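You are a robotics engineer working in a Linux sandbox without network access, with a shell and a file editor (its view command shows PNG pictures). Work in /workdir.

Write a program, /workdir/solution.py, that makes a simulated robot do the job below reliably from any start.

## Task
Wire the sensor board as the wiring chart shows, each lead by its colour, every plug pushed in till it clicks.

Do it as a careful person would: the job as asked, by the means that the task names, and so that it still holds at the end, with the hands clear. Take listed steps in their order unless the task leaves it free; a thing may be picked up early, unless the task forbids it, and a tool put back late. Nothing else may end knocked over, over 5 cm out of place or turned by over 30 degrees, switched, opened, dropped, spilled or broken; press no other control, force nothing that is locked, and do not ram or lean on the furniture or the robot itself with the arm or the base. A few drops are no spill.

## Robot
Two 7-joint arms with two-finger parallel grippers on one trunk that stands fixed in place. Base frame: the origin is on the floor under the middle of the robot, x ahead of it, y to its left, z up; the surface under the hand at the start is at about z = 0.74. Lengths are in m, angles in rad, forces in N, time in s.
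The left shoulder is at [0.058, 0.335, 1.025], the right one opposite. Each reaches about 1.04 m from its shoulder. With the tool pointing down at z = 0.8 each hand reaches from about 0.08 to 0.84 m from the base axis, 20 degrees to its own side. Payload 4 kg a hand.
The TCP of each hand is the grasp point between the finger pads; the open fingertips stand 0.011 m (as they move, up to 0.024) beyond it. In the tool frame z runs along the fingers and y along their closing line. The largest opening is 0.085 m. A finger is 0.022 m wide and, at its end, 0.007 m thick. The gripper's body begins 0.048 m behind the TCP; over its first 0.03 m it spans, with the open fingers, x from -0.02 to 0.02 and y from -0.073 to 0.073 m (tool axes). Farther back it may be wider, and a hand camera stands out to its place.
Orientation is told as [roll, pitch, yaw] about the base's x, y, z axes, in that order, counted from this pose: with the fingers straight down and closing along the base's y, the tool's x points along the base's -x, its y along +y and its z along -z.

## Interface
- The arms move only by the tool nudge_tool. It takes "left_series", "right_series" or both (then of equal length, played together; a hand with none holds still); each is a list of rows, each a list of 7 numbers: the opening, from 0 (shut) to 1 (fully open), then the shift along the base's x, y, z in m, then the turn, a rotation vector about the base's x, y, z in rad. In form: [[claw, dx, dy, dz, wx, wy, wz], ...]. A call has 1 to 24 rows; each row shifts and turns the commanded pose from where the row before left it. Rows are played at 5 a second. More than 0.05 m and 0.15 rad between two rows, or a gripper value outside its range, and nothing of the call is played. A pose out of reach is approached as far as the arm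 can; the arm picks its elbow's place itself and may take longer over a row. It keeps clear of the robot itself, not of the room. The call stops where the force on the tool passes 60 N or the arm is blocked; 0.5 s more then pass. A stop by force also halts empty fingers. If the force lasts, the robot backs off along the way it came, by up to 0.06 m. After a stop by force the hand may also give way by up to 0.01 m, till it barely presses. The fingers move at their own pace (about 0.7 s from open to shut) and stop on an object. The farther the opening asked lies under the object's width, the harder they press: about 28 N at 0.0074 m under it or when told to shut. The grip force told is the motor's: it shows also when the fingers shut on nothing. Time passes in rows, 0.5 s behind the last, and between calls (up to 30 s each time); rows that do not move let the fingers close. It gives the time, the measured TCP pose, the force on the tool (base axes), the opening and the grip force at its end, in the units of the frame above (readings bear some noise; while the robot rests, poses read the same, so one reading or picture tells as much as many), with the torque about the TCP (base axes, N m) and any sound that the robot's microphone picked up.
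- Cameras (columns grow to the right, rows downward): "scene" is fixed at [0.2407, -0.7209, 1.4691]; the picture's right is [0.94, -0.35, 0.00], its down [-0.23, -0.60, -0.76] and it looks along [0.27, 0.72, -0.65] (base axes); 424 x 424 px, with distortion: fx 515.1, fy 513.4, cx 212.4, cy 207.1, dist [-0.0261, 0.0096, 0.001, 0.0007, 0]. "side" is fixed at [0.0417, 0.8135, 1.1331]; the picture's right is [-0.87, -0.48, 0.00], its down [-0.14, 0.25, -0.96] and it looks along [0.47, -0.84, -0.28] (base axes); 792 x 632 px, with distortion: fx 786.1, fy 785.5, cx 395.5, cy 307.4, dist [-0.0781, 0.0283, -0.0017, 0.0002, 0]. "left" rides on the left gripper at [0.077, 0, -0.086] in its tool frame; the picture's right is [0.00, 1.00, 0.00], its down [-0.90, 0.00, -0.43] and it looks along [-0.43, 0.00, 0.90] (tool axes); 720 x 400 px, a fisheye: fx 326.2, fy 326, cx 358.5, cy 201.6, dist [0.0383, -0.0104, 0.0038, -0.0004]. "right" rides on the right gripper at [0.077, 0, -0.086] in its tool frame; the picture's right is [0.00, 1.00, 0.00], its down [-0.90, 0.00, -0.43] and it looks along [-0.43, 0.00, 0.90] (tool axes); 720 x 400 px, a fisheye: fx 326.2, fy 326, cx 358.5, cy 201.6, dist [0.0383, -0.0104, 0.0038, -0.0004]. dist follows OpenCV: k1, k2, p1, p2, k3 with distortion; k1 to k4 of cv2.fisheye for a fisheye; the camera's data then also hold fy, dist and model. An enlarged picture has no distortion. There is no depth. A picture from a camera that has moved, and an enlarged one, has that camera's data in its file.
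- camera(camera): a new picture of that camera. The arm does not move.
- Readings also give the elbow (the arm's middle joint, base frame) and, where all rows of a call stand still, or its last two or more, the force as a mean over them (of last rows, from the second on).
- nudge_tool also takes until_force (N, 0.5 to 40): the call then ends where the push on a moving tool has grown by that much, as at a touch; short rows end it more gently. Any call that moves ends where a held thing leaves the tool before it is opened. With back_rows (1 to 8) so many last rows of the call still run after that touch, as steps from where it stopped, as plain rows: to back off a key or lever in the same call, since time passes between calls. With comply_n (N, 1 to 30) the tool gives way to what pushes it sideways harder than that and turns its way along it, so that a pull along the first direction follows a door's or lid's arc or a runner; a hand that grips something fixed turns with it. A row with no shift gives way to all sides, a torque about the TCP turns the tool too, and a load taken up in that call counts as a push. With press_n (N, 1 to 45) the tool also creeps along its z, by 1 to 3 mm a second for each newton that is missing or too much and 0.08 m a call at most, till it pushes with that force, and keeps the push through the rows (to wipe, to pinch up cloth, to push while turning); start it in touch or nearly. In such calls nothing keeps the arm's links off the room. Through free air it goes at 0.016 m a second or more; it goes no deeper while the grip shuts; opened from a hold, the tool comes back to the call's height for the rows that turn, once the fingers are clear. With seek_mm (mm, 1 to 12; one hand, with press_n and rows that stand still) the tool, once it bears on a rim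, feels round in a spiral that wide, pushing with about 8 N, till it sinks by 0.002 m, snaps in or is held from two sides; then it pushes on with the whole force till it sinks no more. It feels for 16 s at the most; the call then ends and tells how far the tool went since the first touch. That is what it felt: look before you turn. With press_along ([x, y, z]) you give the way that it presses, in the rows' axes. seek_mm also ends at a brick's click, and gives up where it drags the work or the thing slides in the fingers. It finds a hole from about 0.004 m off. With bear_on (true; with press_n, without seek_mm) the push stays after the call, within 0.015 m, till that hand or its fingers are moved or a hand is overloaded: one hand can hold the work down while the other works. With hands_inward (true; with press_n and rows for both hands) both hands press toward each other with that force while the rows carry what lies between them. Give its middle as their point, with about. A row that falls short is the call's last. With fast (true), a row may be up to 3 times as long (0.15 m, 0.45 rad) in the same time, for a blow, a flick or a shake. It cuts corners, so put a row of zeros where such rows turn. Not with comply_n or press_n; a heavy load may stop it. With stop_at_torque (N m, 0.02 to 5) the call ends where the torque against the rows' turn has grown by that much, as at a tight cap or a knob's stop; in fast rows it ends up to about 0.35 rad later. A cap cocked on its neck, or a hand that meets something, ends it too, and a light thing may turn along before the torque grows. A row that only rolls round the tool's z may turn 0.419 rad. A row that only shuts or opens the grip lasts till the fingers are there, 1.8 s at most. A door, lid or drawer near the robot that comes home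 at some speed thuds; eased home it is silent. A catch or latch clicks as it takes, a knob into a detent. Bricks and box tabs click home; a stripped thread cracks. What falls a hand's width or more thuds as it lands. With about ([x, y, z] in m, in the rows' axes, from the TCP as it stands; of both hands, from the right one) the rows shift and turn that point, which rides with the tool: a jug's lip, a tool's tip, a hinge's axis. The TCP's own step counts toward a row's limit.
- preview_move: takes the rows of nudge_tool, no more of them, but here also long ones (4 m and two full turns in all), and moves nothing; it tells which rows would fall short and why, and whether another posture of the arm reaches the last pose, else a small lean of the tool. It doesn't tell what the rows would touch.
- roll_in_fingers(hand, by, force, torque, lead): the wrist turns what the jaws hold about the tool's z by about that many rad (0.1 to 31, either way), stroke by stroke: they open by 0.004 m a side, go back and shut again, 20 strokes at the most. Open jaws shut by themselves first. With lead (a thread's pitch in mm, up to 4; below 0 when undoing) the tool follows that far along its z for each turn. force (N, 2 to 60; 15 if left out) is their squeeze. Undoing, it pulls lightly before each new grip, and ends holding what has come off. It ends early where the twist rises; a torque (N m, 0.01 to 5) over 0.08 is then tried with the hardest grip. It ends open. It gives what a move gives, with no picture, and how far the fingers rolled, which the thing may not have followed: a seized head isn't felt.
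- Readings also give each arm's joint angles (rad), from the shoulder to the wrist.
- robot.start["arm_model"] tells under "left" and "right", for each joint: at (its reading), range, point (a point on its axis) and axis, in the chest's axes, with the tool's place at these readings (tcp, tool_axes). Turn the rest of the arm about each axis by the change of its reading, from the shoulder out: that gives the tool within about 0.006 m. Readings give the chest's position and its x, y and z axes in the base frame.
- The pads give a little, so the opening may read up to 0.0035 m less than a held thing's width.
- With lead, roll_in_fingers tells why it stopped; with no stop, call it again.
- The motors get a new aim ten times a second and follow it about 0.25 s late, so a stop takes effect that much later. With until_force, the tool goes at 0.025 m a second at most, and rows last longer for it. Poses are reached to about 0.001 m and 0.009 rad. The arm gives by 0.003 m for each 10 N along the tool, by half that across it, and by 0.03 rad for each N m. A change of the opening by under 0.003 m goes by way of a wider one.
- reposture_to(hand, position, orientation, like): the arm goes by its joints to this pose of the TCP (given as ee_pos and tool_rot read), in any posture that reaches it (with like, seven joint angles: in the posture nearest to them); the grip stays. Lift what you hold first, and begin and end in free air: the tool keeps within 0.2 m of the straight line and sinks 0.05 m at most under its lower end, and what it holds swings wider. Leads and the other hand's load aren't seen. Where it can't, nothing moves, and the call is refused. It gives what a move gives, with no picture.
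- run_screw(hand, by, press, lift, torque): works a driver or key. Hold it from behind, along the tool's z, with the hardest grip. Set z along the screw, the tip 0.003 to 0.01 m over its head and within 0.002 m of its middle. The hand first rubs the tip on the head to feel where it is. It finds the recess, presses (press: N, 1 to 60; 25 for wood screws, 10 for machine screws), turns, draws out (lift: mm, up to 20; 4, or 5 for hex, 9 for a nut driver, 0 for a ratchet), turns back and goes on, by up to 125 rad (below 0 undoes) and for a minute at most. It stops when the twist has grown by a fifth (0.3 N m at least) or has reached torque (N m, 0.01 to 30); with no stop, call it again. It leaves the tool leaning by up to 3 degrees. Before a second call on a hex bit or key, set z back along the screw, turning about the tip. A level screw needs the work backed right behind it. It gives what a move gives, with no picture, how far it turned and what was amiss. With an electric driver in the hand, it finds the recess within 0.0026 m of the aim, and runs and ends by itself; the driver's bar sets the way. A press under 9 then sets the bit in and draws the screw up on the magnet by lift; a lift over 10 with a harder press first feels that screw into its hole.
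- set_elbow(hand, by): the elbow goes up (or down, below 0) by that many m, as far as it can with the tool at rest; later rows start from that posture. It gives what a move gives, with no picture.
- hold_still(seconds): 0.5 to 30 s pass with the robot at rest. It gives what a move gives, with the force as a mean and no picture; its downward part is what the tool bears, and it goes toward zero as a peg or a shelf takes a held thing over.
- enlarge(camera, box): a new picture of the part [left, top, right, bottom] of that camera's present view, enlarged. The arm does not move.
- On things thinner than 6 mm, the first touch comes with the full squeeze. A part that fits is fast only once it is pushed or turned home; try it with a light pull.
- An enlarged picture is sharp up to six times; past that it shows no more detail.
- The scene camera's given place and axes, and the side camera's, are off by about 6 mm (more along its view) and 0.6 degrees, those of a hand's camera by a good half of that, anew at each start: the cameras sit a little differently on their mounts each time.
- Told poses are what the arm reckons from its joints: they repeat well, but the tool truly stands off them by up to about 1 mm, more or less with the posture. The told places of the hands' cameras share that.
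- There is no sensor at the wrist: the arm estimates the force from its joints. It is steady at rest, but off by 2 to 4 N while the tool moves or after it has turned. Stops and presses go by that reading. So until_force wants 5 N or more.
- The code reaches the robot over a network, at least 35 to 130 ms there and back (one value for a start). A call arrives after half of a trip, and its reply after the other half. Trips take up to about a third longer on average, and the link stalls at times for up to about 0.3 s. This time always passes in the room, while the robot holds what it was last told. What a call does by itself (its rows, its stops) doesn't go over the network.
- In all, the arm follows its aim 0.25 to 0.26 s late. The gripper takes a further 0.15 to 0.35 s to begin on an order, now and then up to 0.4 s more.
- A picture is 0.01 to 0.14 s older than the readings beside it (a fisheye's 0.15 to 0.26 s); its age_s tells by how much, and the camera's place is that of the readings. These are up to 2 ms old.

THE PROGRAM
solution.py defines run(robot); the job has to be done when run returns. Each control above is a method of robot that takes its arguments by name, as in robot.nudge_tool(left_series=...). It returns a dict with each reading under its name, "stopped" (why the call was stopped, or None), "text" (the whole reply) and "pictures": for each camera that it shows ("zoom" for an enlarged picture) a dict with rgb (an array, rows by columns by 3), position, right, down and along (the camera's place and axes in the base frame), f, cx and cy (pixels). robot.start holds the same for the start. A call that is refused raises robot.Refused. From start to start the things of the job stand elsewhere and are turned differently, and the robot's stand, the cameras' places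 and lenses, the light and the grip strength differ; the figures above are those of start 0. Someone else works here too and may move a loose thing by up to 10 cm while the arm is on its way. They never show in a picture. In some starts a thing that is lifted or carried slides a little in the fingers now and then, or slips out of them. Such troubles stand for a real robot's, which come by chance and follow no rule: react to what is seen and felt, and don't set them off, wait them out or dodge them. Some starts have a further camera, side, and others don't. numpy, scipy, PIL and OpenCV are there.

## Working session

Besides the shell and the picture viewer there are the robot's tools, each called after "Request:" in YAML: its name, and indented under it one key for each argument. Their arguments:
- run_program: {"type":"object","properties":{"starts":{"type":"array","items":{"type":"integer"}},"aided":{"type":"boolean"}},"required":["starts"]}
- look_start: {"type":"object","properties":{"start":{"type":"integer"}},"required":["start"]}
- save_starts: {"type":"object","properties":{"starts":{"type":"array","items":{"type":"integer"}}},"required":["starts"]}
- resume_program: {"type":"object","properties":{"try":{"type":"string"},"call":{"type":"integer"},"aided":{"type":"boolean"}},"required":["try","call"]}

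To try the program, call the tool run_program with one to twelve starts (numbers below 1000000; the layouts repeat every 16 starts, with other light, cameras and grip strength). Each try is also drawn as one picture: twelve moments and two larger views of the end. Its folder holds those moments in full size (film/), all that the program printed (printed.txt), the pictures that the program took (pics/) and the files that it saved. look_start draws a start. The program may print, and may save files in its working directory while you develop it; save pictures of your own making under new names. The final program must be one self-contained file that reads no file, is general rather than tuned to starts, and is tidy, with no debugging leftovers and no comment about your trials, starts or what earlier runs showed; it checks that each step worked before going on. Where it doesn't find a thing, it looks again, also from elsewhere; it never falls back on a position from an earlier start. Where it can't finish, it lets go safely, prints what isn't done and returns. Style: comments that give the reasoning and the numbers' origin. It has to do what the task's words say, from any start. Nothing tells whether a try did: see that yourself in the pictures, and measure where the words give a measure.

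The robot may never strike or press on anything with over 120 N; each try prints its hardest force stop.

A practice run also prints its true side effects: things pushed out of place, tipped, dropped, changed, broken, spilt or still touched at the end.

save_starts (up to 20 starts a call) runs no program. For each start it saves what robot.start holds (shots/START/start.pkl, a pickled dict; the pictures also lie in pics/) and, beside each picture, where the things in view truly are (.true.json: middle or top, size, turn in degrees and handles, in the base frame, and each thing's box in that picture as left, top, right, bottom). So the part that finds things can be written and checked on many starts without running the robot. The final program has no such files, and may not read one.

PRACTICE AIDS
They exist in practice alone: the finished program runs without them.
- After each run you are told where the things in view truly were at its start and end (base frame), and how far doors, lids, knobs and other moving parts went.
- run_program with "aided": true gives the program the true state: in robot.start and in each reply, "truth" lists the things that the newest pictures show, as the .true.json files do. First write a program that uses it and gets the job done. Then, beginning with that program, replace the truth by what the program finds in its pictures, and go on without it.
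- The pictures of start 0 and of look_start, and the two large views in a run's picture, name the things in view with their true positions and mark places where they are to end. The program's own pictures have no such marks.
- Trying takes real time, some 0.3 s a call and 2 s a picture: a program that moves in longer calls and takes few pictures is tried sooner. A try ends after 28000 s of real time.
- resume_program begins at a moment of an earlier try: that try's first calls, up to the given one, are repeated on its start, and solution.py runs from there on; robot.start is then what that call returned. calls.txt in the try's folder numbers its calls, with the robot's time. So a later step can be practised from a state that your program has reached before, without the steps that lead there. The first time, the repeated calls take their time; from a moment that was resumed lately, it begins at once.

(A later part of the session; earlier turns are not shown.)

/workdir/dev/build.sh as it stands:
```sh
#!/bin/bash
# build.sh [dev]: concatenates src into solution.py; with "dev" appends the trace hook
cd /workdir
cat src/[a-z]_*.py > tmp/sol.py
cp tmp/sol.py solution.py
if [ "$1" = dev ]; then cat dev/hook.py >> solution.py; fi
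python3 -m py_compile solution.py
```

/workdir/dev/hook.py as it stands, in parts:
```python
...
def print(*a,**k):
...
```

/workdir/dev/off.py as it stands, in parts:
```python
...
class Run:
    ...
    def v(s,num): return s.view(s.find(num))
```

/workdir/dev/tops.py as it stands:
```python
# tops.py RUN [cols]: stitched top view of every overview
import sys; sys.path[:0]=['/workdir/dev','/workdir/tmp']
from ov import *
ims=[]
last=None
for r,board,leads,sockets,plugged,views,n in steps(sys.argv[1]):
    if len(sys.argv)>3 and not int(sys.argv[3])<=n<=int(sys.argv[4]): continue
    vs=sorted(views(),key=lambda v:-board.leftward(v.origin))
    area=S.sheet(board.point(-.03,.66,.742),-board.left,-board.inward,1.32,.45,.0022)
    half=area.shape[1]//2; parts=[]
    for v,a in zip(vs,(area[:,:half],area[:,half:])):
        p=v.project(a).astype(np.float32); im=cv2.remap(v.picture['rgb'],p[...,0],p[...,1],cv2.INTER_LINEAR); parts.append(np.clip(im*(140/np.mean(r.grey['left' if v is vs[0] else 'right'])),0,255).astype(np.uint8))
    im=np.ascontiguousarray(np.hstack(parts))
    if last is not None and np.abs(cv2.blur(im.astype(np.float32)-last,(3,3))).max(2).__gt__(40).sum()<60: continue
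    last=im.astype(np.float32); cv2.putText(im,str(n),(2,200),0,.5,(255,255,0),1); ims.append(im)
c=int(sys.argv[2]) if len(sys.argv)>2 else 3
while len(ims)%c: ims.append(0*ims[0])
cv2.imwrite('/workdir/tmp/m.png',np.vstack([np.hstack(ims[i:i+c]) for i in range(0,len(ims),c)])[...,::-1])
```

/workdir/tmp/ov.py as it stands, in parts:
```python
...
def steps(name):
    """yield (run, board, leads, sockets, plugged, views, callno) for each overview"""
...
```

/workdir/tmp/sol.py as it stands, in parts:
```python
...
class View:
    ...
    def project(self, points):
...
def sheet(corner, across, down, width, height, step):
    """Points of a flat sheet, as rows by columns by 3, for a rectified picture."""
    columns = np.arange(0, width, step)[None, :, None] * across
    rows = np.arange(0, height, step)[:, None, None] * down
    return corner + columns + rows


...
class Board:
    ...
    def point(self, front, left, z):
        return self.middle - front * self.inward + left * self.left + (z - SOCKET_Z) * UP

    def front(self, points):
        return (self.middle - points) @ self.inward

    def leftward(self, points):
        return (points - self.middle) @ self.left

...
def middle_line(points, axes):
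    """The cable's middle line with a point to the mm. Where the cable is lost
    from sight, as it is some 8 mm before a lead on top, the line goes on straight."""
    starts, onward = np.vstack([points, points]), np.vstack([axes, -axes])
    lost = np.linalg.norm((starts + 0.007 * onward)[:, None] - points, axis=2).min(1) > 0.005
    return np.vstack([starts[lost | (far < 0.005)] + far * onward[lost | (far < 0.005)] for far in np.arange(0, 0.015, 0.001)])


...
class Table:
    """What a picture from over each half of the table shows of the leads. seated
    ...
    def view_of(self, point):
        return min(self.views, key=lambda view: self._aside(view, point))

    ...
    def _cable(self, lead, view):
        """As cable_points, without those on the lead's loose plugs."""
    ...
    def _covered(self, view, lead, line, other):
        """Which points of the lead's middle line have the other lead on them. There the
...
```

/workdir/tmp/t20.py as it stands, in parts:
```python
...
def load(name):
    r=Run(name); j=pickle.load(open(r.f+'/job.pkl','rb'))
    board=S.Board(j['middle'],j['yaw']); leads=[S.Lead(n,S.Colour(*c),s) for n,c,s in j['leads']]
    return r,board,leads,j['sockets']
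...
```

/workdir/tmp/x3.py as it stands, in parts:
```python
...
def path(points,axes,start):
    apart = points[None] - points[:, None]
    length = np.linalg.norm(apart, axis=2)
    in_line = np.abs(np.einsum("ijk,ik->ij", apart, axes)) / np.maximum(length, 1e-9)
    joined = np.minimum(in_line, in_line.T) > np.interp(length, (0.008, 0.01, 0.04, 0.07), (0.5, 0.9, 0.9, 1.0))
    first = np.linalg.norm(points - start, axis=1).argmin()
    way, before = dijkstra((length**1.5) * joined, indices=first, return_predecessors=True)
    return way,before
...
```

```bash
cd /workdir && cat dev/hook.py; cat dev/tr.py; cat dev/resume.py
```

```text
# ==== DEV HOOK (not in the final file) ====
import time as _t, pickle as _pk, traceback as _tb
_LOG=[]; _N=[0]; _OUT=open('trace.txt','w'); _T0=_t.time()
def _f(x):
    if isinstance(x,Plug): return f"Plug(tip {np.round(x.tip,4).tolist()} yaw {np.degrees(yaw_of(x.axis)):.0f} pitch {np.degrees(np.arcsin(x.axis[2])):.1f} sc {x.score:.2f})"
    if isinstance(x,Handle): return f'H({np.round(x.point[:2],3).tolist()} yaw {np.degrees(yaw_of(x.axis)):.0f} s {x.slack:.3f}'+(f' risk {x.risk:.1f})' if x.risk else ')')
    if isinstance(x,Lead): return x.name
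    if isinstance(x,View): return 'V'
    if isinstance(x,np.ndarray): return str(np.round(x,4).tolist()) if x.size<20 else f'arr{x.shape}'
    if isinstance(x,(list,tuple)): return '['+', '.join(_f(y) for y in x)+']'
    if isinstance(x,dict): return '{'+', '.join(_f(k)+': '+_f(v) for k,v in x.items())+'}'
    if isinstance(x,(float,np.floating)): return f'{x:.4g}'
    return str(x)[:60]
def _w(*a): print(*a,file=_OUT,flush=True)
class _Spy:
    def __init__(s,r): s._r=r; s.start=r.start; s.Refused=r.Refused; _LOG.append(('start',{},s._strip(r.start)))
    def _strip(s,rep):
        return {k:({c:{a:b for a,b in p.items() if a!='rgb'} for c,p in v.items()} if k=='pictures' else v) for k,v in rep.items()}
    def __getattr__(s,name):
        def call(**kw):
            try: rep=getattr(s._r,name)(**kw)
            except s.Refused as e:
                _N[0]+=1; _w(_N[0],name,'REFUSED',e); raise
            _N[0]+=1; _LOG.append((name,kw,s._strip(rep)))
            h=kw.get('hand') or kw.get('camera') or ('left' if 'left_series' in kw else 'right')
            ex=[l[:150] for l in rep['text'].split('\n') if not l.startswith(('time','left_','right_','chest','taken')) and 'joints allow' not in l and 'its own' not in l]
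            if h+'_ee_pos' in rep:
                _w(_N[0],name[:5],h[0],f"t{rep['time']:.0f}",rep[h+'_ee_pos'],np.round(rep[h+'_tool_rot'],2).tolist(),'F',rep[h+'_ft_force'],'op',rep[h+'_opening'],'q',np.round(rep[h+'_joint angles'],1).tolist(),*ex)
            else: _w(_N[0],name[:7],h[0],*ex)
            return rep
        return call
def _trace(owner,name,args=True):
    fn=getattr(owner,name) if not isinstance(owner,dict) else owner[name]
    def g(*a,**k):
        r=fn(*a,**k)
        _w('   >',name,_f([x for x in a if isinstance(x,(str,Lead))]) if args else '','=',_f(r)[:900]); return r
    if isinstance(owner,dict): owner[name]=g
    else: setattr(owner,name,g)
def _pre(name):
    fn=getattr(Job,name)
    def g(self,*a,**k):
        _w('##',name,_f([x for x in a if not callable(x)])[:200]); return fn(self,*a,**k)
    setattr(Job,name,g)
for _n in ('plug_in','shift','squeeze','lay_down','recover','check_seated','push_home'): _pre(_n)
for _n in ('camera_offset','fit_lying_plug','fit_held_plug','match_names','pick_ports','shows_plugged'): _trace(globals(),_n,False)
_ex=Job.extraction
def _extr(self,lead,plug):
    r=_ex(self,lead,plug)
    if len(self.free_sockets(lead))==2: _w('   > extr',lead.name[-1],f'{self.board.front(body_of(plug))*1000:.0f}',r[0],None if r[1] is None else f'{self.board.front(r[1])*1000:.0f}/{self.board.leftward(r[1])*1000:.0f}')
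    return r
Job.extraction=_extr
_lo=Job.look_over
def _look(self):
    _lo(self); b=self.board
    _w('   > table',' | '.join(l.name[-1]+': '+' '.join(f'{b.front(body_of(p))*1000:.0f}/{b.leftward(body_of(p))*1000:.0f}/{np.degrees(yaw_of(p.axis)):.0f}' for p in ps) for l,ps in self.table.plugs.items() if ps))
    _pk.dump(dict(middle=b.middle,yaw=b.yaw,leads=[(l.name,tuple(l.colour),l.sockets) for l in self.leads],sockets=self.sockets),open('job.pkl','wb'))
Job.look_over=_look
_cl=Job.clearest
def _clear(self,lead,handles,view,p):
    _w('   > clutter',self.detours[lead],''.join(f'({a.risk:.1f})' if a.risk else 'H' if a.gap>.003 else 'o' for a in (self.table.access(lead,h,view) for h in handles[:14]))); return _cl(self,lead,handles,view,p)
Job.clearest=_clear
_play=Arms.play
def _pl(self,hand,rows,**o):
    if not _FILM or len(rows)<20 or self.opening[hand]>0 or o: return _play(self,hand,rows,**o)
    for i in range(0,len(rows),12):
        _play(self,hand,rows[i:i+12])
        if self.state['stopped']: return
        if _FILM[0]>0 and self.pose(hand)[0][2]>.95: self.robot.camera(camera='scene'); _FILM[0]-=1
_FILM=[]; Arms.play=_pl
_fs=find_sockets
def find_sockets(view,board,around,hw,hh):
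    r=_fs(view,board,around,hw,hh); _w('   > sockets',[(round(float(board.leftward(p)-board.leftward(around))*1000,1),round(float(p[2]-around[2])*1000,1),round(float(s),2)) for p,s in r]); return r
_print=print
def print(*a,**k):
    if 'file' not in k:
        _w('PRINT',*a); t=str(a[0])
        if t.startswith('Chart'): return
        if 'clicked' in t: _print(t[5]+('p' if 'into port' in t else 'd'),end=' '); return
        if 'shifted' in t: _print(t[5]+'~'+t.split()[6],end=' '); return
        if 'is caught' in t: _print(f'[{_N[0]}caught]',end=' '); return
        if 'once more' in t: _print(f'[{_N[0]}home '+t.split()[-6]+('p' if 'in port' in t else 'd')+']',end=' '); return
        if t.startswith('Setback'):
            for k,v in (('no room','R'),('plainly','P'),('way down','D'),('slipped','slip'),('shut to','W'),('not click','NC'),('squarely','SQ'),('too near','NB'),('within reach','-'),('meet the board','MB'),('fell short','FS'),('not be pushed','NH')):
                if k in t: _print(f'[{_N[0]}{v}]',end=' '); return
            _print(f'[{_N[0]}'+t[8:].replace('the ','').replace('stopped','')[:58]+']',end=' '); return
    _print(*a,**k)
_run=run
def run(robot):
    try: _run(_Spy(robot))
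    except Exception: _print(_tb.format_exc()); _w(_tb.format_exc())
    finally:
        _pk.dump(_LOG,open('log.pkl','wb')); _print('real s',round(_t.time()-_T0))
import sys,re,glob
f=f'/workdir/runs/{sys.argv[1]}'
a,b=(int(x) for x in sys.argv[2:4]) if len(sys.argv)>3 else (0,10**6)
full=len(sys.argv)>4; n=0
for l in open(f+'/trace.txt'):
    m=re.match(r'(\d+) ',l)
    if m: n=int(m.group(1))
    if not a<=n<=b: continue
    l=l.rstrip()
    if not full: l=re.sub(r' q \[[^\]]*\]','',l)
    l=l.replace('the force on the tool changed by as much as was asked','FORCE').split('; the commanded pose')[0]
    l=l.replace('Plug(tip ','P(').replace(', ',',').replace('pitch 0.0 ','').replace(',0.7475]',']');l=re.sub(r'(?<![0-9])0\.','.',l)
    if 'preview' in l and 'every row' in l or 'feasible' in l and 'True' in l: continue
    print(l[:420])
# resume.py RUN CALL: dev build that takes the job up after that trace call (a nudge with both hands empty)
import sys,re,subprocess; sys.path.insert(0,'/workdir/dev')
subprocess.run(['/workdir/dev/build.sh','dev'])
from off import *
name,call=sys.argv[1],int(sys.argv[2]); r=Run(name); j=pickle.load(open(r.f+'/job.pkl','rb'))
lines=open(r.f+'/trace.txt').read().split('\n')
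nums=[int(l.split()[0]) for l in lines if l[:1].isdigit() and l.split()[0].isdigit() and 'REFUSED' not in l]
plugged={}; n=0
for l in lines:
    m=re.match(r'(\d+) ',l)
    if m: n=int(m.group(1))
    if n>call: break
    m=re.match(r'PRINT .*clicked into (.*)\.',l)
    if m:
        _,kw,rep=r.log[nums.index(n)+1]; h='left' if 'left_series' in kw else 'right'
        plugged[m.group(1)]=(h,rep[h+'_ee_pos'],rpy(rep[h+'_tool_rot']).tolist())
    m=re.match(r'PRINT .*come out of (.*)\.',l)
    if m: plugged.pop(m.group(1))
D=dict(grey={h:r.grey[h].tolist() for h in S.HANDS},off={h:r.off[h].tolist() for h in S.HANDS},middle=j['middle'].tolist(),yaw=j['yaw'],leads=j['leads'],sockets={k:v.tolist() for k,v in j['sockets'].items()},plugged=plugged)
open('/workdir/solution.py','a').write(f'''
_D={D!r}
def _run(robot):
    robot.start=dict(robot.hold_still(seconds=0.5)); robot.start['pictures']={{h:robot.camera(camera=h)['pictures'][h] for h in HANDS}}
    arms=Arms(robot); arms.grey=_D['grey']; arms.offset={{h:np.array(v) for h,v in _D['off'].items()}}
    arms.opening={{h:min(arms.width(h),MAX_OPENING) for h in HANDS}}
    sv=Survey(arms); sv.board=Board(_D['middle'],_D['yaw']); sv.leads=[Lead(n,Colour(*c),s) for n,c,s in _D['leads']]; sv.sockets={{k:np.array(v) for k,v in _D['sockets'].items()}}
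    job=Job(arms,sv); job.plugged={{k:(h,(np.array(t),np.array(R))) for k,(h,t,R) in _D['plugged'].items()}}
    done=job.wire(); job.withdraw(); print('done',done)
''')
```

```bash
cd /workdir && python3 dev/tr.py 022_start112 1 16 full | cut -c1-200; python3 - <<'E'
import pickle
L=pickle.load(open('runs/022_start112/log.pkl','rb'))
m=L[0][2]['arm_model']
for h in ('left','right'):
    print(h, m[h] if h=='left' else '')
E
```

```text
1 nudge l t3 [.4703,.3299,1.0499] [.0,-.8,-.0] F [-2.8,-2.1,3.5] op .0851 q [.1,-.2,.1,2.3,.1,.2,3.1]
2 repos l t16 [.4705,.3299,1.0495] [-.0,-.8,.0] F [3.8,1.9,2.3] op .0851 q [-1.7,.4,-2.1,2.3,-1.8,-.6,-1.3]
3 nudge r t19 [.47,-.3297,1.0492] [-.0,-.8,.0] F [1.9,3.5,1.5] op .0851 q [.3,-.2,.2,2.3,.4,.2,2.8]
4 repos r t31 [.47,-.3293,1.0495] [-.0,-.79,.01] F [1.8,-1.0,-1.0] op .0851 q [-1.7,.4,-2.1,2.3,-1.8,-.6,-1.2]
5 nudge r t33 [.3206,-.5608,1.1002] [.0,-.01,.0] F [.8,1.6,-.7] op .0851 q [-1.7,.8,-1.9,1.6,-2.4,-1.8,-.2]
6 nudge l t37 [.4787,.0024,.9126] [.0,-.42,.0] F [1.7,2.2,1.7] op .0851 q [.2,.7,-1.0,1.8,-2.0,-1.1,-1.7]
7 camera l
   > sockets [(14.1,-5.5,.96),(-90.4,-4.5,.96),(48.9,-5.7,.96),(-20.9,-5.1,.96),(83.9,-6.1,.95),(-55.7,-4.9,.95)]
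   > pick_ports  = [[.5573,.0839,.79],[.5578,.0503,.79],[.558,.0166,.79],[.5584,-.0173,.79],[.5587,-.0512,.79],[.559,-.0851,.79]]
   > sockets [(17.1,-.0,.96),(-84.6,-.0,.96),(84.5,-.0,.96),(-50.8,-.0,.95),(-16.8,.1,.95),(50.8,.1,.95)]
   > pick_ports  = [[.5573,.0839,.79],[.5578,.0503,.79],[.558,.0166,.79],[.5584,-.0173,.79],[.5586,-.0512,.79],[.559,-.0851,.79]]
8 nudge l t41 [.3208,.5594,1.101] [-.01,-.0,-.0] F [1.3,-1.4,1.1] op .0851 q [-1.6,.8,-2.0,1.6,-2.4,-1.9,-.2]
10 nudge r t44 [.5122,-.0003,1.1857] [-.0,-.72,.0] F [2.1,-1.2,-.7] op .0851 q [-1.7,-.3,-2.3,1.4,-2.9,-1.0,-.8]
11 enlarge r
12 nudge r t48 [.4671,-.2836,.9201] [-.01,-.43,.02] F [2.5,.7,.4] op .0851 q [-3.0,-.2,-3.1,2.2,-3.1,-.3,-.1] right hand out of reach,approached as far as the arm can: row 9 (row 9: joint 3,5 at its e
13 nudge r t49 [.466,-.2904,.913] [-.02,-.43,.01] F [1.6,.7,-1.0] op .0851 q [-3.0,-.2,-3.0,2.3,-3.1,-.3,-.1]
14 enlarge r
   > sockets [(101.0,1.0,.95),(6.2,.2,.94),(-89.1,-.6,.88)]
15 nudge r t50 [.466,-.2904,.9129] [-.02,-.43,.01] F [1.4,.7,-.9] op .0851 q [-3.0,-.2,-3.0,2.3,-3.1,-.3,-.1] right hand out of reach,approached as far as the arm can: row 1 (row 1: joint 3,5 at its e
16 nudge r t51 [.4608,-.2986,.9197] [-.02,-.41,.01] F [1.5,.7,-.5] op .0851 q [-3.0,-.2,-3.0,2.2,-3.1,-.3,-.1] right hand out of reach,approached as far as the arm can: row 1 (row 1: joint 1,3,5 at it
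PRINT Setback: the right hand fell short of its goal.
left {'at': [-0.3536, 0.38223, -0.75119, 1.52367, 0.26424, 1.33989, 2.71992], 'range': [[-3.05433, 3.05433], [-2.19911, 2.19911], [-3.05433, 3.05433], [0.03491, 2.53073], [-3.05433, 3.05433], [-2.04204, 2.04204], [-3.05433, 3.05433]], 'point': [[0.06, 0.33, -0.1284], [0.0581, 0.335, 0.0], [0.1295, 0.3682, 0.1952], [0.201, 0.3896, 0.392], [0.3839, 0.3007, 0.346], [0.4779, 0.2583, 0.3218], [0.4778, 0.2581, 0.1543]], 'axis': [[0.0, 0.0, -1.0], [-0.3463, 0.9381, 0.0], [0.3498, 0.1291, 0.9279], [0.341, 0.905, -0.2545], [0.8881, -0.3989, -0.2286], [0.4097, 0.9122, -0.0003], [0.0002, -0.0004, -1.0]], 'slides': [False, False, False, False, False, False, False], 'tcp': [0.4779, 0.258, 0.0123], 'tool_axes': [[-1.0, 0.0005, -0.0002], [0.0005, 1.0, -0.0004], [0.0002, -0.0004, -1.0]]}
right 
```

```bash
cd /workdir && cat runs/022_start113/printed.txt | head -30; python3 dev/tops.py 022_start113 4
```

```text
3p 3d 6p 6d 1p 1d [151D] 4p [182P] [192R] [209caught] 4~213 [222P] [239caught] 4~89 [255D] [269D] 4~155 4d [325caught] 5~440 [338P] [355caught] 5~603 [368P] 5~309 5d lead 4: has come out of port 4.
4p [456R] 5~17 [485R] [495R] 5~345 [524P] [534P] [544R] 5~68 [573R] [583P] [596D] [607R] 5~226 5p All leads are plugged in.
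real s 1464
```

```bash
cd /workdir && cat runs/022_start120/printed.txt | head; grep -n "push_home\|way down" runs/022_start120/trace.txt | head -30; n=$(grep -n "push_home \[the device for port 4" runs/022_start120/trace.txt | head -1 | cut -d: -f1); sed -n "$n,+22p" runs/022_start120/trace.txt | cut -c1-220; grep -B6 "clicked into the device for port 4" runs/022_start120/trace.txt | cut -c1-220
```

```text
4p 4d 5d 5p 6~17 6p 6d 1d 1~93 [210W] [224D] [242caught] 1~259 1p 3~183 3p 3d [383D] [449D] [470D] All leads are plugged in.
real s 835
375:PRINT Setback: the fingers met something on their way down.
559:## push_home [the device for port 3]
570:## push_home [port 1]
580:## push_home [port 3]
590:## push_home [the device for port 1]
601:## push_home [the device for port 5]
607:PRINT Setback: the fingers met something on their way down.
647:## push_home [the device for port 5]
657:## push_home [port 4]
667:## push_home [port 5]
677:## push_home [port 6]
687:## push_home [the device for port 6]
697:## push_home [the device for port 4]
702:PRINT Setback: the fingers met something on their way down.
742:## push_home [the device for port 4]
747:PRINT Setback: the fingers met something on their way down.
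## push_home [the device for port 4]
446 nudge r t858 [0.6816, -0.4298, 0.8577] [-0.0, -0.16, 0.01] F [-1.0, 1.5, 0.1] op 0.02 q [-0.6, 1.0, -0.9, 1.2, -2.3, -1.1, -0.3]
447 nudge r t858 [0.6817, -0.4299, 0.8574] [-0.0, -0.16, 0.01] F [-2.8, 1.6, 0.7] op 0.02 q [-0.6, 1.0, -0.9, 1.2, -2.3, -1.1, -0.3]
448 nudge r t860 [0.6807, -0.4297, 0.8238] [-0.0, -0.16, 0.01] F [-1.8, 2.0, 0.9] op 0.02 q [-0.6, 1.0, -0.9, 1.3, -2.3, -1.0, -0.4]
449 nudge r t861 [0.682, -0.4293, 0.8052] [0.0, -0.17, 0.01] F [-2.9, 1.8, 4.8] op 0.02 q [-0.6, 1.1, -0.9, 1.3, -2.3, -1.0, -0.4]
PRINT Setback: the fingers met something on their way down.
## recover []
450 nudge r t862 [0.6746, -0.4301, 0.842] [0.0, -0.16, 0.01] F [0.7, -2.6, -2.3] op 0.02 q [-0.6, 1.0, -0.9, 1.3, -2.3, -1.1, -0.4]
451 nudge r t864 [0.6557, -0.4291, 0.935] [-0.0, -0.17, 0.01] F [-0.2, 0.5, -1.7] op 0.036 q [-0.6, 0.9, -1.0, 1.3, -2.4, -1.2, -0.3]
## check_seated []
452 nudge r t866 [0.3202, -0.5595, 1.0996] [0.0, -0.01, 0.0] F [0.7, 0.4, -3.5] op 0.0848 q [-1.8, 0.4, -1.5, 1.6, -2.8, -1.5, 0.3]
453 nudge l t869 [0.6274, 0.2397, 0.9122] [0.0, -0.42, -0.0] F [0.5, 0.1, 0.6] op 0.0851 q [-0.4, 0.8, -1.1, 1.7, -2.0, -0.9, -1.1]
454 enlarge l
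   > sockets []
   > shows_plugged  = True
455 enlarge l
   > sockets []
   > shows_plugged  = True
456 nudge l t872 [0.3203, 0.5604, 1.1008] [-0.01, -0.01, 0.0] F [0.6, -0.9, -1.6] op 0.0851 q [-1.7, 0.7, -1.9, 1.6, -2.5, -1.7, -0.1]
457 nudge r t876 [0.6261, -0.0499, 0.9133] [0.0, -0.42, -0.01] F [0.0, -0.5, -2.2] op 0.0848 q [0.2, 0.8, -0.7, 1.5, -2.2, -0.9, -1.2]
458 enlarge r
   > sockets []
   > shows_plugged  = True
51 nudge r t138 [0.6129, -0.4301, 0.8244] [0.0, -0.19, -0.0] F [3.2, -2.7, 0.9] op 0.0148 q [-0.7, 1.0, -1.0, 1.6, -2.2, -0.9, -0.5]
52 enlarge r
   > fit_held_plug  = Plug(tip [0.6505, -0.4301, 0.8061] yaw -1 pitch 1.2 sc 1.00)
   > sockets [(0.4, -0.0, 0.79)]
53 nudge r t140 [0.668, -0.43, 0.809] [-0.0, -0.17, 0.01] F [1.4, 2.0, 0.2] op 0.0148 q [-0.6, 1.1, -0.9, 1.4, -2.2, -1.0, -0.4]
54 nudge r t142 [0.6863, -0.4299, 0.8082] [0.0, -0.16, 0.0] F [-0.9, -2.2, -1.8] op 0.0148 q [-0.6, 1.1, -0.9, 1.3, -2.2, -1.1, -0.4] heard: snap stopped in row 9 (right hand): the force on the tool changed by as much as
PRINT lead 4: clicked into the device for port 4.
```

View /workdir/tmp/m.png

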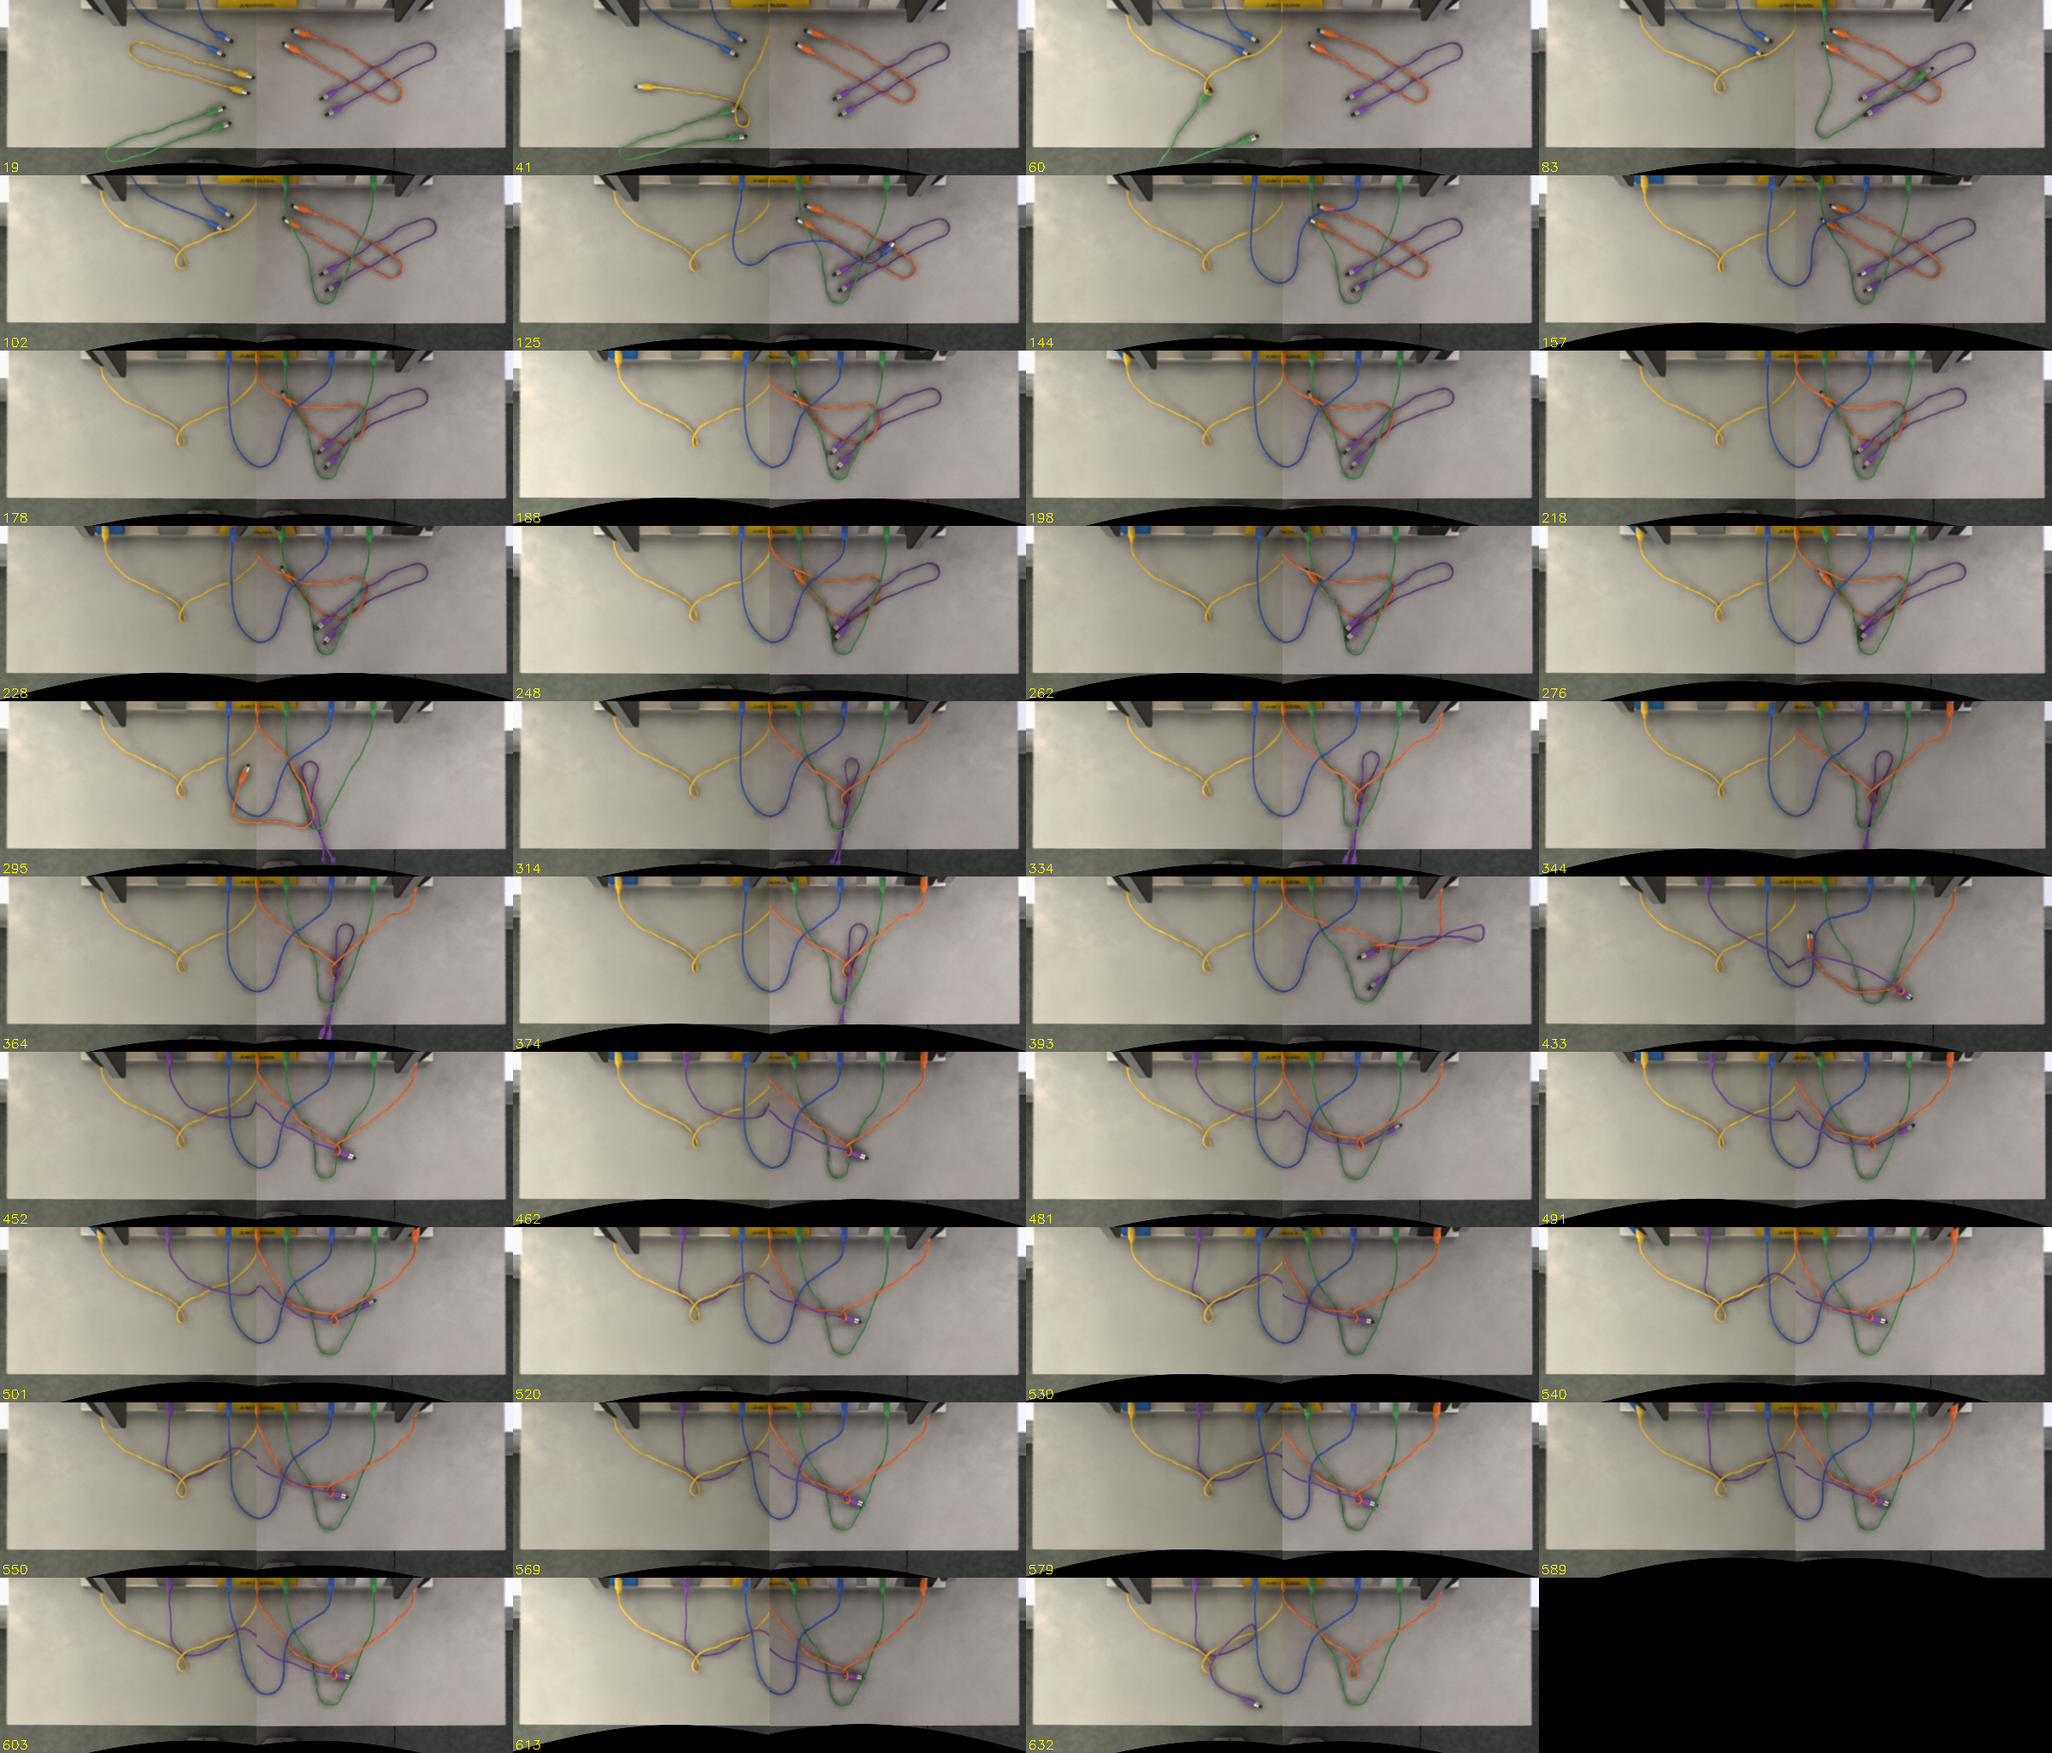

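```bash
cd /workdir && python3 dev/tr.py 022_start113 17 180 | grep -v "^[0-9]" | grep -v "sockets\|fit_held" | cut -c1-260; cat tmp/x4.py | head -40
```

```text
   > table 1: 100/112/-120 66/90/-120 | 3: 161/44/-108 201/56/-108 | 4: 97/-93/60 60/-118/72 | 5: 210/-191/120 251/-204/120 | 6: 295/97/-72 256/111/-72
   > extr 1 100 .0 130/292
   > extr 1 66 .0 130/292
   > extr 3 161 .0 130/325
   > extr 3 201 .0 130/325
   > extr 4 97 8.0 None
   > extr 4 60 8.0 None
   > extr 5 210 2.5 130/-458
   > extr 5 251 8.0 None
   > extr 6 295 .0 190/387
   > extr 6 256 .0 190/386
## plug_in [left,lead 3,P([.5374,-.0869] yaw -108 sc 1.00),port 3,[[.5783,.226,.74],[.5782,.401]]]
   > fit_lying_plug  = P([.5377,-.0895] yaw -107 sc 1.00)
   > clutter 1 ooo
## squeeze [left,lead 3,H([.548,-.057] yaw -107 s .034)]
PRINT lead 3: clicked into port 3.
   > table 1: 100/111/-120 64/90/-120 | 3: 194/314/90 | 4: 97/-94/60 59/-119/72 | 5: 211/-191/120 252/-205/120 | 6: 323/91/-84 257/109/-72
   > extr 1 100 .0 130/292
   > extr 1 64 .0 130/292
   > extr 4 97 8.0 None
   > extr 4 59 8.0 None
   > extr 5 211 2.5 130/-460
   > extr 5 252 8.0 None
   > extr 6 323 .0 190/386
   > extr 6 257 .0 190/385
## plug_in [left,lead 3,P([.5138,.2479] yaw 90 sc .83),the device for port 3,None]
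   > fit_lying_plug  = P([.5174,.2498] yaw 89 sc 1.00)
   > clutter 1 ooo
## squeeze [left,lead 3,H([.516,.216] yaw 89 s .034)]
PRINT lead 3: clicked into the device for port 3.
   > table 1: 65/90/-120 98/113/-114 | 4: 59/-118/72 97/-94/60 | 5: 211/-192/120 252/-204/120 | 6: 224/203/-36 328/93/-72
   > extr 1 65 .0 130/291
   > extr 1 98 .0 130/291
   > extr 4 59 8.0 None
   > extr 4 97 8.0 None
   > extr 5 211 2.5 130/-460
   > extr 5 252 8.0 None
   > extr 6 224 .0 190/323
   > extr 6 328 .0 190/323
## plug_in [right,lead 6,P([.3904,-.0376] yaw -72 sc .95),port 6,[[.5184,.1798,.74],[.5489,-.5991]]]
   > fit_lying_plug  = P([.3916,-.0348] yaw -70 sc 1.00)
   > clutter 1 ooo
## squeeze [right,lead 6,H([.38,-.003] yaw -70 s .034)]
PRINT lead 6: clicked into port 6.
   > table 1: 64/89/-120 98/112/-114 | 4: 59/-117/72 97/-94/60 | 5: 211/-191/120 252/-204/120 | 6: 164/-325/-54
   > extr 1 64 .0 130/291
   > extr 1 98 .0 130/291
   > extr 4 59 8.0 None
   > extr 4 97 8.0 None
   > extr 5 211 2.5 130/-459
   > extr 5 252 8.0 None
## plug_in [right,lead 6,P([.5643,-.4504] yaw -54 sc .94),the device for port 6,None]
   > fit_lying_plug  = P([.5625,-.4489,.7553] yaw -55 pitch 8.7 sc 1.00)
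   > clutter 1 HHH
## squeeze [right,lead 6,H([.543,-.421] yaw -55 s .034)]
PRINT lead 6: clicked into the device for port 6.
   > table 1: 64/90/-120 98/112/-114 | 4: 60/-117/72 96/-94/60 | 5: 211/-191/120 250/-210/120
   > extr 1 64 .0 130/291
   > extr 1 98 .0 130/291
   > extr 4 60 8.0 None
   > extr 4 96 8.0 None
   > extr 5 211 8.0 None
   > extr 5 250 8.0 None
## plug_in [right,lead 1,P([.5966,-.017] yaw -114 sc .79),port 1,[[.5784,.1314,.74],[.5788,-.499]]]
   > fit_lying_plug  = P([.5931,-.0148] yaw -120 sc 1.00)
   > clutter 1 ooo
## squeeze [right,lead 1,H([.61,.015] yaw -120 s .034)]
PRINT lead 1: clicked into port 1.
   > table 1: 162/-300/-42 | 4: 60/-118/72 98/-98/60 | 5: 212/-189/120 252/-205/120
   > extr 4 60 8.0 None
   > extr 4 98 8.0 None
   > extr 5 212 8.0 None
   > extr 5 252 8.0 None
## plug_in [right,lead 1,P([.5711,-.4211] yaw -42 sc .83),the device for port 1,None]
   > fit_lying_plug  = P([.5702,-.4205,.7452] yaw -42 pitch -9.5 sc 1.00)
   > clutter 1 HHH
## squeeze [right,lead 1,H([.545,-.398] yaw -42 s .034)]
PRINT lead 1: clicked into the device for port 1.
   > table 4: 58/-124/72 100/-100/60 | 5: 213/-190/120 250/-210/120
   > extr 4 58 8.0 None
   > extr 4 100 8.0 None
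   > extr 5 213 8.0 None
   > extr 5 250 8.0 None
## plug_in [right,lead 4,P([.6246,-.1708] yaw 60 sc .74),port 4,None]
   > fit_lying_plug  = P([.6288,-.1673] yaw 61 sc 1.00)
   > clutter 1 ooo
PRINT Setback: the fingers met something on their way down.
## recover []
   > table 4: 98/-92/60 59/-116/72 | 5: 213/-189/120 252/-204/120
   > extr 4 98 8.0 None
   > extr 4 59 8.0 None
   > extr 5 213 8.0 None
   > extr 5 252 8.0 None
## plug_in [right,lead 4,P([.66,-.1835] yaw 72 sc .93),port 4,None]
   > fit_lying_plug  = P([.6613,-.1885] yaw 71 sc 1.00)
   > clutter 2 ooo
## squeeze [right,lead 4,H([.641,-.217] yaw 71 s .034)]
PRINT lead 4: clicked into port 4.
   > table 4: 106/-85/48 | 5: 214/-180/132 250/-195/138
   > extr 5 214 .5 190/-180
   > extr 5 250 .5 190/-195
## plug_in [right,lead 4,P([.6246,-.1598] yaw 48 sc .79),the device for port 4,None]
import sys,time; sys.path[:0]=['/workdir/dev','/workdir/tmp']
from ov import *
for run in sys.argv[1:]:
    r,board,leads,sockets,plugged,views,n=next(iter(steps(run)))
    T=S.Table(views(),board,{l:[] for l in leads},[]); t=time.time()
    print(run[-3:],end=' ')
    for l in leads:
        for p in sorted(T.plugs[l],key=lambda p:board.front(p.tip)):
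            f,a,b=T.lie(l,p)
            print(f"{l.name[-1]}({1000*board.front(f):.0f}/{1000*board.leftward(f):.0f})"+''.join(x.name[-1] for x in a)+'|'+''.join(x.name[-1] for x in b),end=' ')
    print(round(time.time()-t,1))
```

```bash
cd /workdir && cat tmp/ov.py dev/off.py; python3 tmp/x4.py 022_start113; ls runs | grep -E "start(1|17|33|49|65|81|97|113)$"
```

```text
import sys,re,pickle; sys.path[:0]=['/workdir/dev','/workdir/tmp']
from off import *
def steps(name):
    """yield (run, board, leads, sockets, plugged, views, callno) for each overview"""
    r=Run(name); j=pickle.load(open(r.f+'/job.pkl','rb'))
    board=S.Board(j['middle'],j['yaw']); H=[l[1] for l in j['leads']]
    leads=[S.Lead(l[0],S.Colour(*l[1]) if isinstance(l[1],tuple) else S.Colour(float(l[1]),min([30.]+[S.hues_apart(l[1],h)/2 for h in H if h!=l[1]])),l[2]) for l in j['leads']]
    lines=open(r.f+'/trace.txt').read().split('\n')
    nums=[int(l.split()[0]) for l in lines if l[:1].isdigit() and l.split()[0].isdigit() and 'REFUSED' not in l]
    idx={nums[n-1]:i for i,(n,h,f,_) in enumerate(r.shots)}
    plugged=set(); cams=[]
    r.idx=idx
    for l in lines:
        m=re.match(r'(\d+) camera',l)
        if m: cams.append(int(m.group(1)))
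        m=re.match(r'PRINT .*clicked into (.*)\.',l)
        if m: plugged.add(m.group(1))
        m=re.match(r'PRINT .*come out of (.*)\.',l)
        if m: plugged.discard(m.group(1))
        if l.startswith('   > table'):
            yield r,board,leads,j['sockets'],set(plugged),(lambda c=cams[-2:]:[r.view(idx[x]) for x in c]),cams[-1]
"""offline access to a run: views with corrected cameras"""
import sys, os, pickle, glob, numpy as np, cv2, json
sys.path[:0]=['/workdir/dev','/workdir/tmp']
from lib import loadpic, rpy
import sol as S
class Run:
    def __init__(s,folder):
        s.f='/workdir/runs/'+folder.rstrip('/'); s.log=pickle.load(open(s.f+'/log.pkl','rb'))
        st=s.log[0][2]; s.grey={}; s.off={}
        for h in S.HANDS:
            p=loadpic(f'{s.f}/pics/000_{h}.png'); s.grey[h]=S.table_grey(p)
            s.off[h],q=S.camera_offset(S.View(p,s.grey[h]),np.array(st[h+'_ee_pos']),rpy(st[h+'_tool_rot']),st[h+'_opening'])
        files=[x for x in sorted(glob.glob(s.f+'/pics/*.png'),key=lambda f:int(os.path.basename(f).split('_')[0])) if '/000_' not in x]
        pos={x:np.array(json.load(open(x[:-3]+'json'))['position']) for x in files}
        s.shots=[]; state=st; used=set()
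        for n,(name,kw,rep) in enumerate(s.log):
            if 'left_ee_pos' in rep: state=rep
            if name in('camera','enlarge'):
                p=list(rep['pictures'].values())[0]; key=list(rep['pictures'])[0]
                c=[x for x in files if x not in used and x.endswith(key+'.png') and np.abs(pos[x]-p['position']).max()<2e-4]
                if c: used.add(c[0]); s.shots.append((n,kw['camera'],c[0],state))
    def pose(s,i):
        n,h,f,st=s.shots[i]; return np.array(st[h+'_ee_pos']),rpy(st[h+'_tool_rot'])
    def view(s,i):
        n,h,f,st=s.shots[i]
        return S.View(loadpic(f),s.grey[h],s.pose(i)[1]@s.off[h])
    def find(s,num):
        return [i for i,x in enumerate(s.shots) if x[2].split('/')[-1].startswith(f'{num:03d}_')][0]
    def v(s,num): return s.view(s.find(num))
113 1(16/292)| 1(16/292)| 3(88/325)| 3(88/325)| 4(221/-370)5|5 4(221/-370)5|5 5(92/-458)|4 5(92/-458)4| 6(368/386)| 6(365/387)| 1.4
010_start1
013_start1
017_start33
018_start49
022_start113
```

```bash
cd /workdir && cat > tmp/y1.py <<'E'
import sys; sys.path[:0]=['/workdir/dev','/workdir/tmp']
from ov import *
run=sys.argv[1]; f0,l0=float(sys.argv[2]),float(sys.argv[3])
r,board,leads,sockets,plugged,views,n=next(iter(steps(run)))
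V=views(); T=S.Table(V,board,{l:[] for l in leads},[])
c=board.point(f0,l0,S.CABLE_Z); v=T.view_of(c)
area=S.sheet(board.point(f0-0.06,l0+0.08,S.CABLE_Z),-board.left,-board.inward,0.16,0.12,0.0002)
px=v.project(area).astype(np.float32)
i=r.idx[n] if v is V[1] else r.idx[n]-1
im=cv2.imread(r.shots[i][2]); out=cv2.remap(im,px[...,0],px[...,1],cv2.INTER_CUBIC)
for l in leads:
    pts,ax=T._cable(l,v)
    if len(pts)<5: continue
    line=S.middle_line(pts,ax)
    for o in leads:
        if o is l: continue
        cov=T._covered(v,l,line,o)
        for p in line[cov]:
            x=int((l0+0.08-board.leftward(p))/0.0002); y=int((board.front(p)-f0+0.06)/0.0002)
            if 0<=x<800 and 0<=y<600:
                cv2.circle(out,(x,y),2,(255,255,255) if l.name[-1] in '135' else (0,0,0),-1); print(l.name,'under',o.name,x,y)
cv2.imwrite('tmp/m.png',out)
E
python3 tmp/y1.py 022_start113 0.19 -0.32 | sort | uniq | awk '{print $2,$5}' | uniq -c
```

```text
     70 4 5
     10 5 4
```

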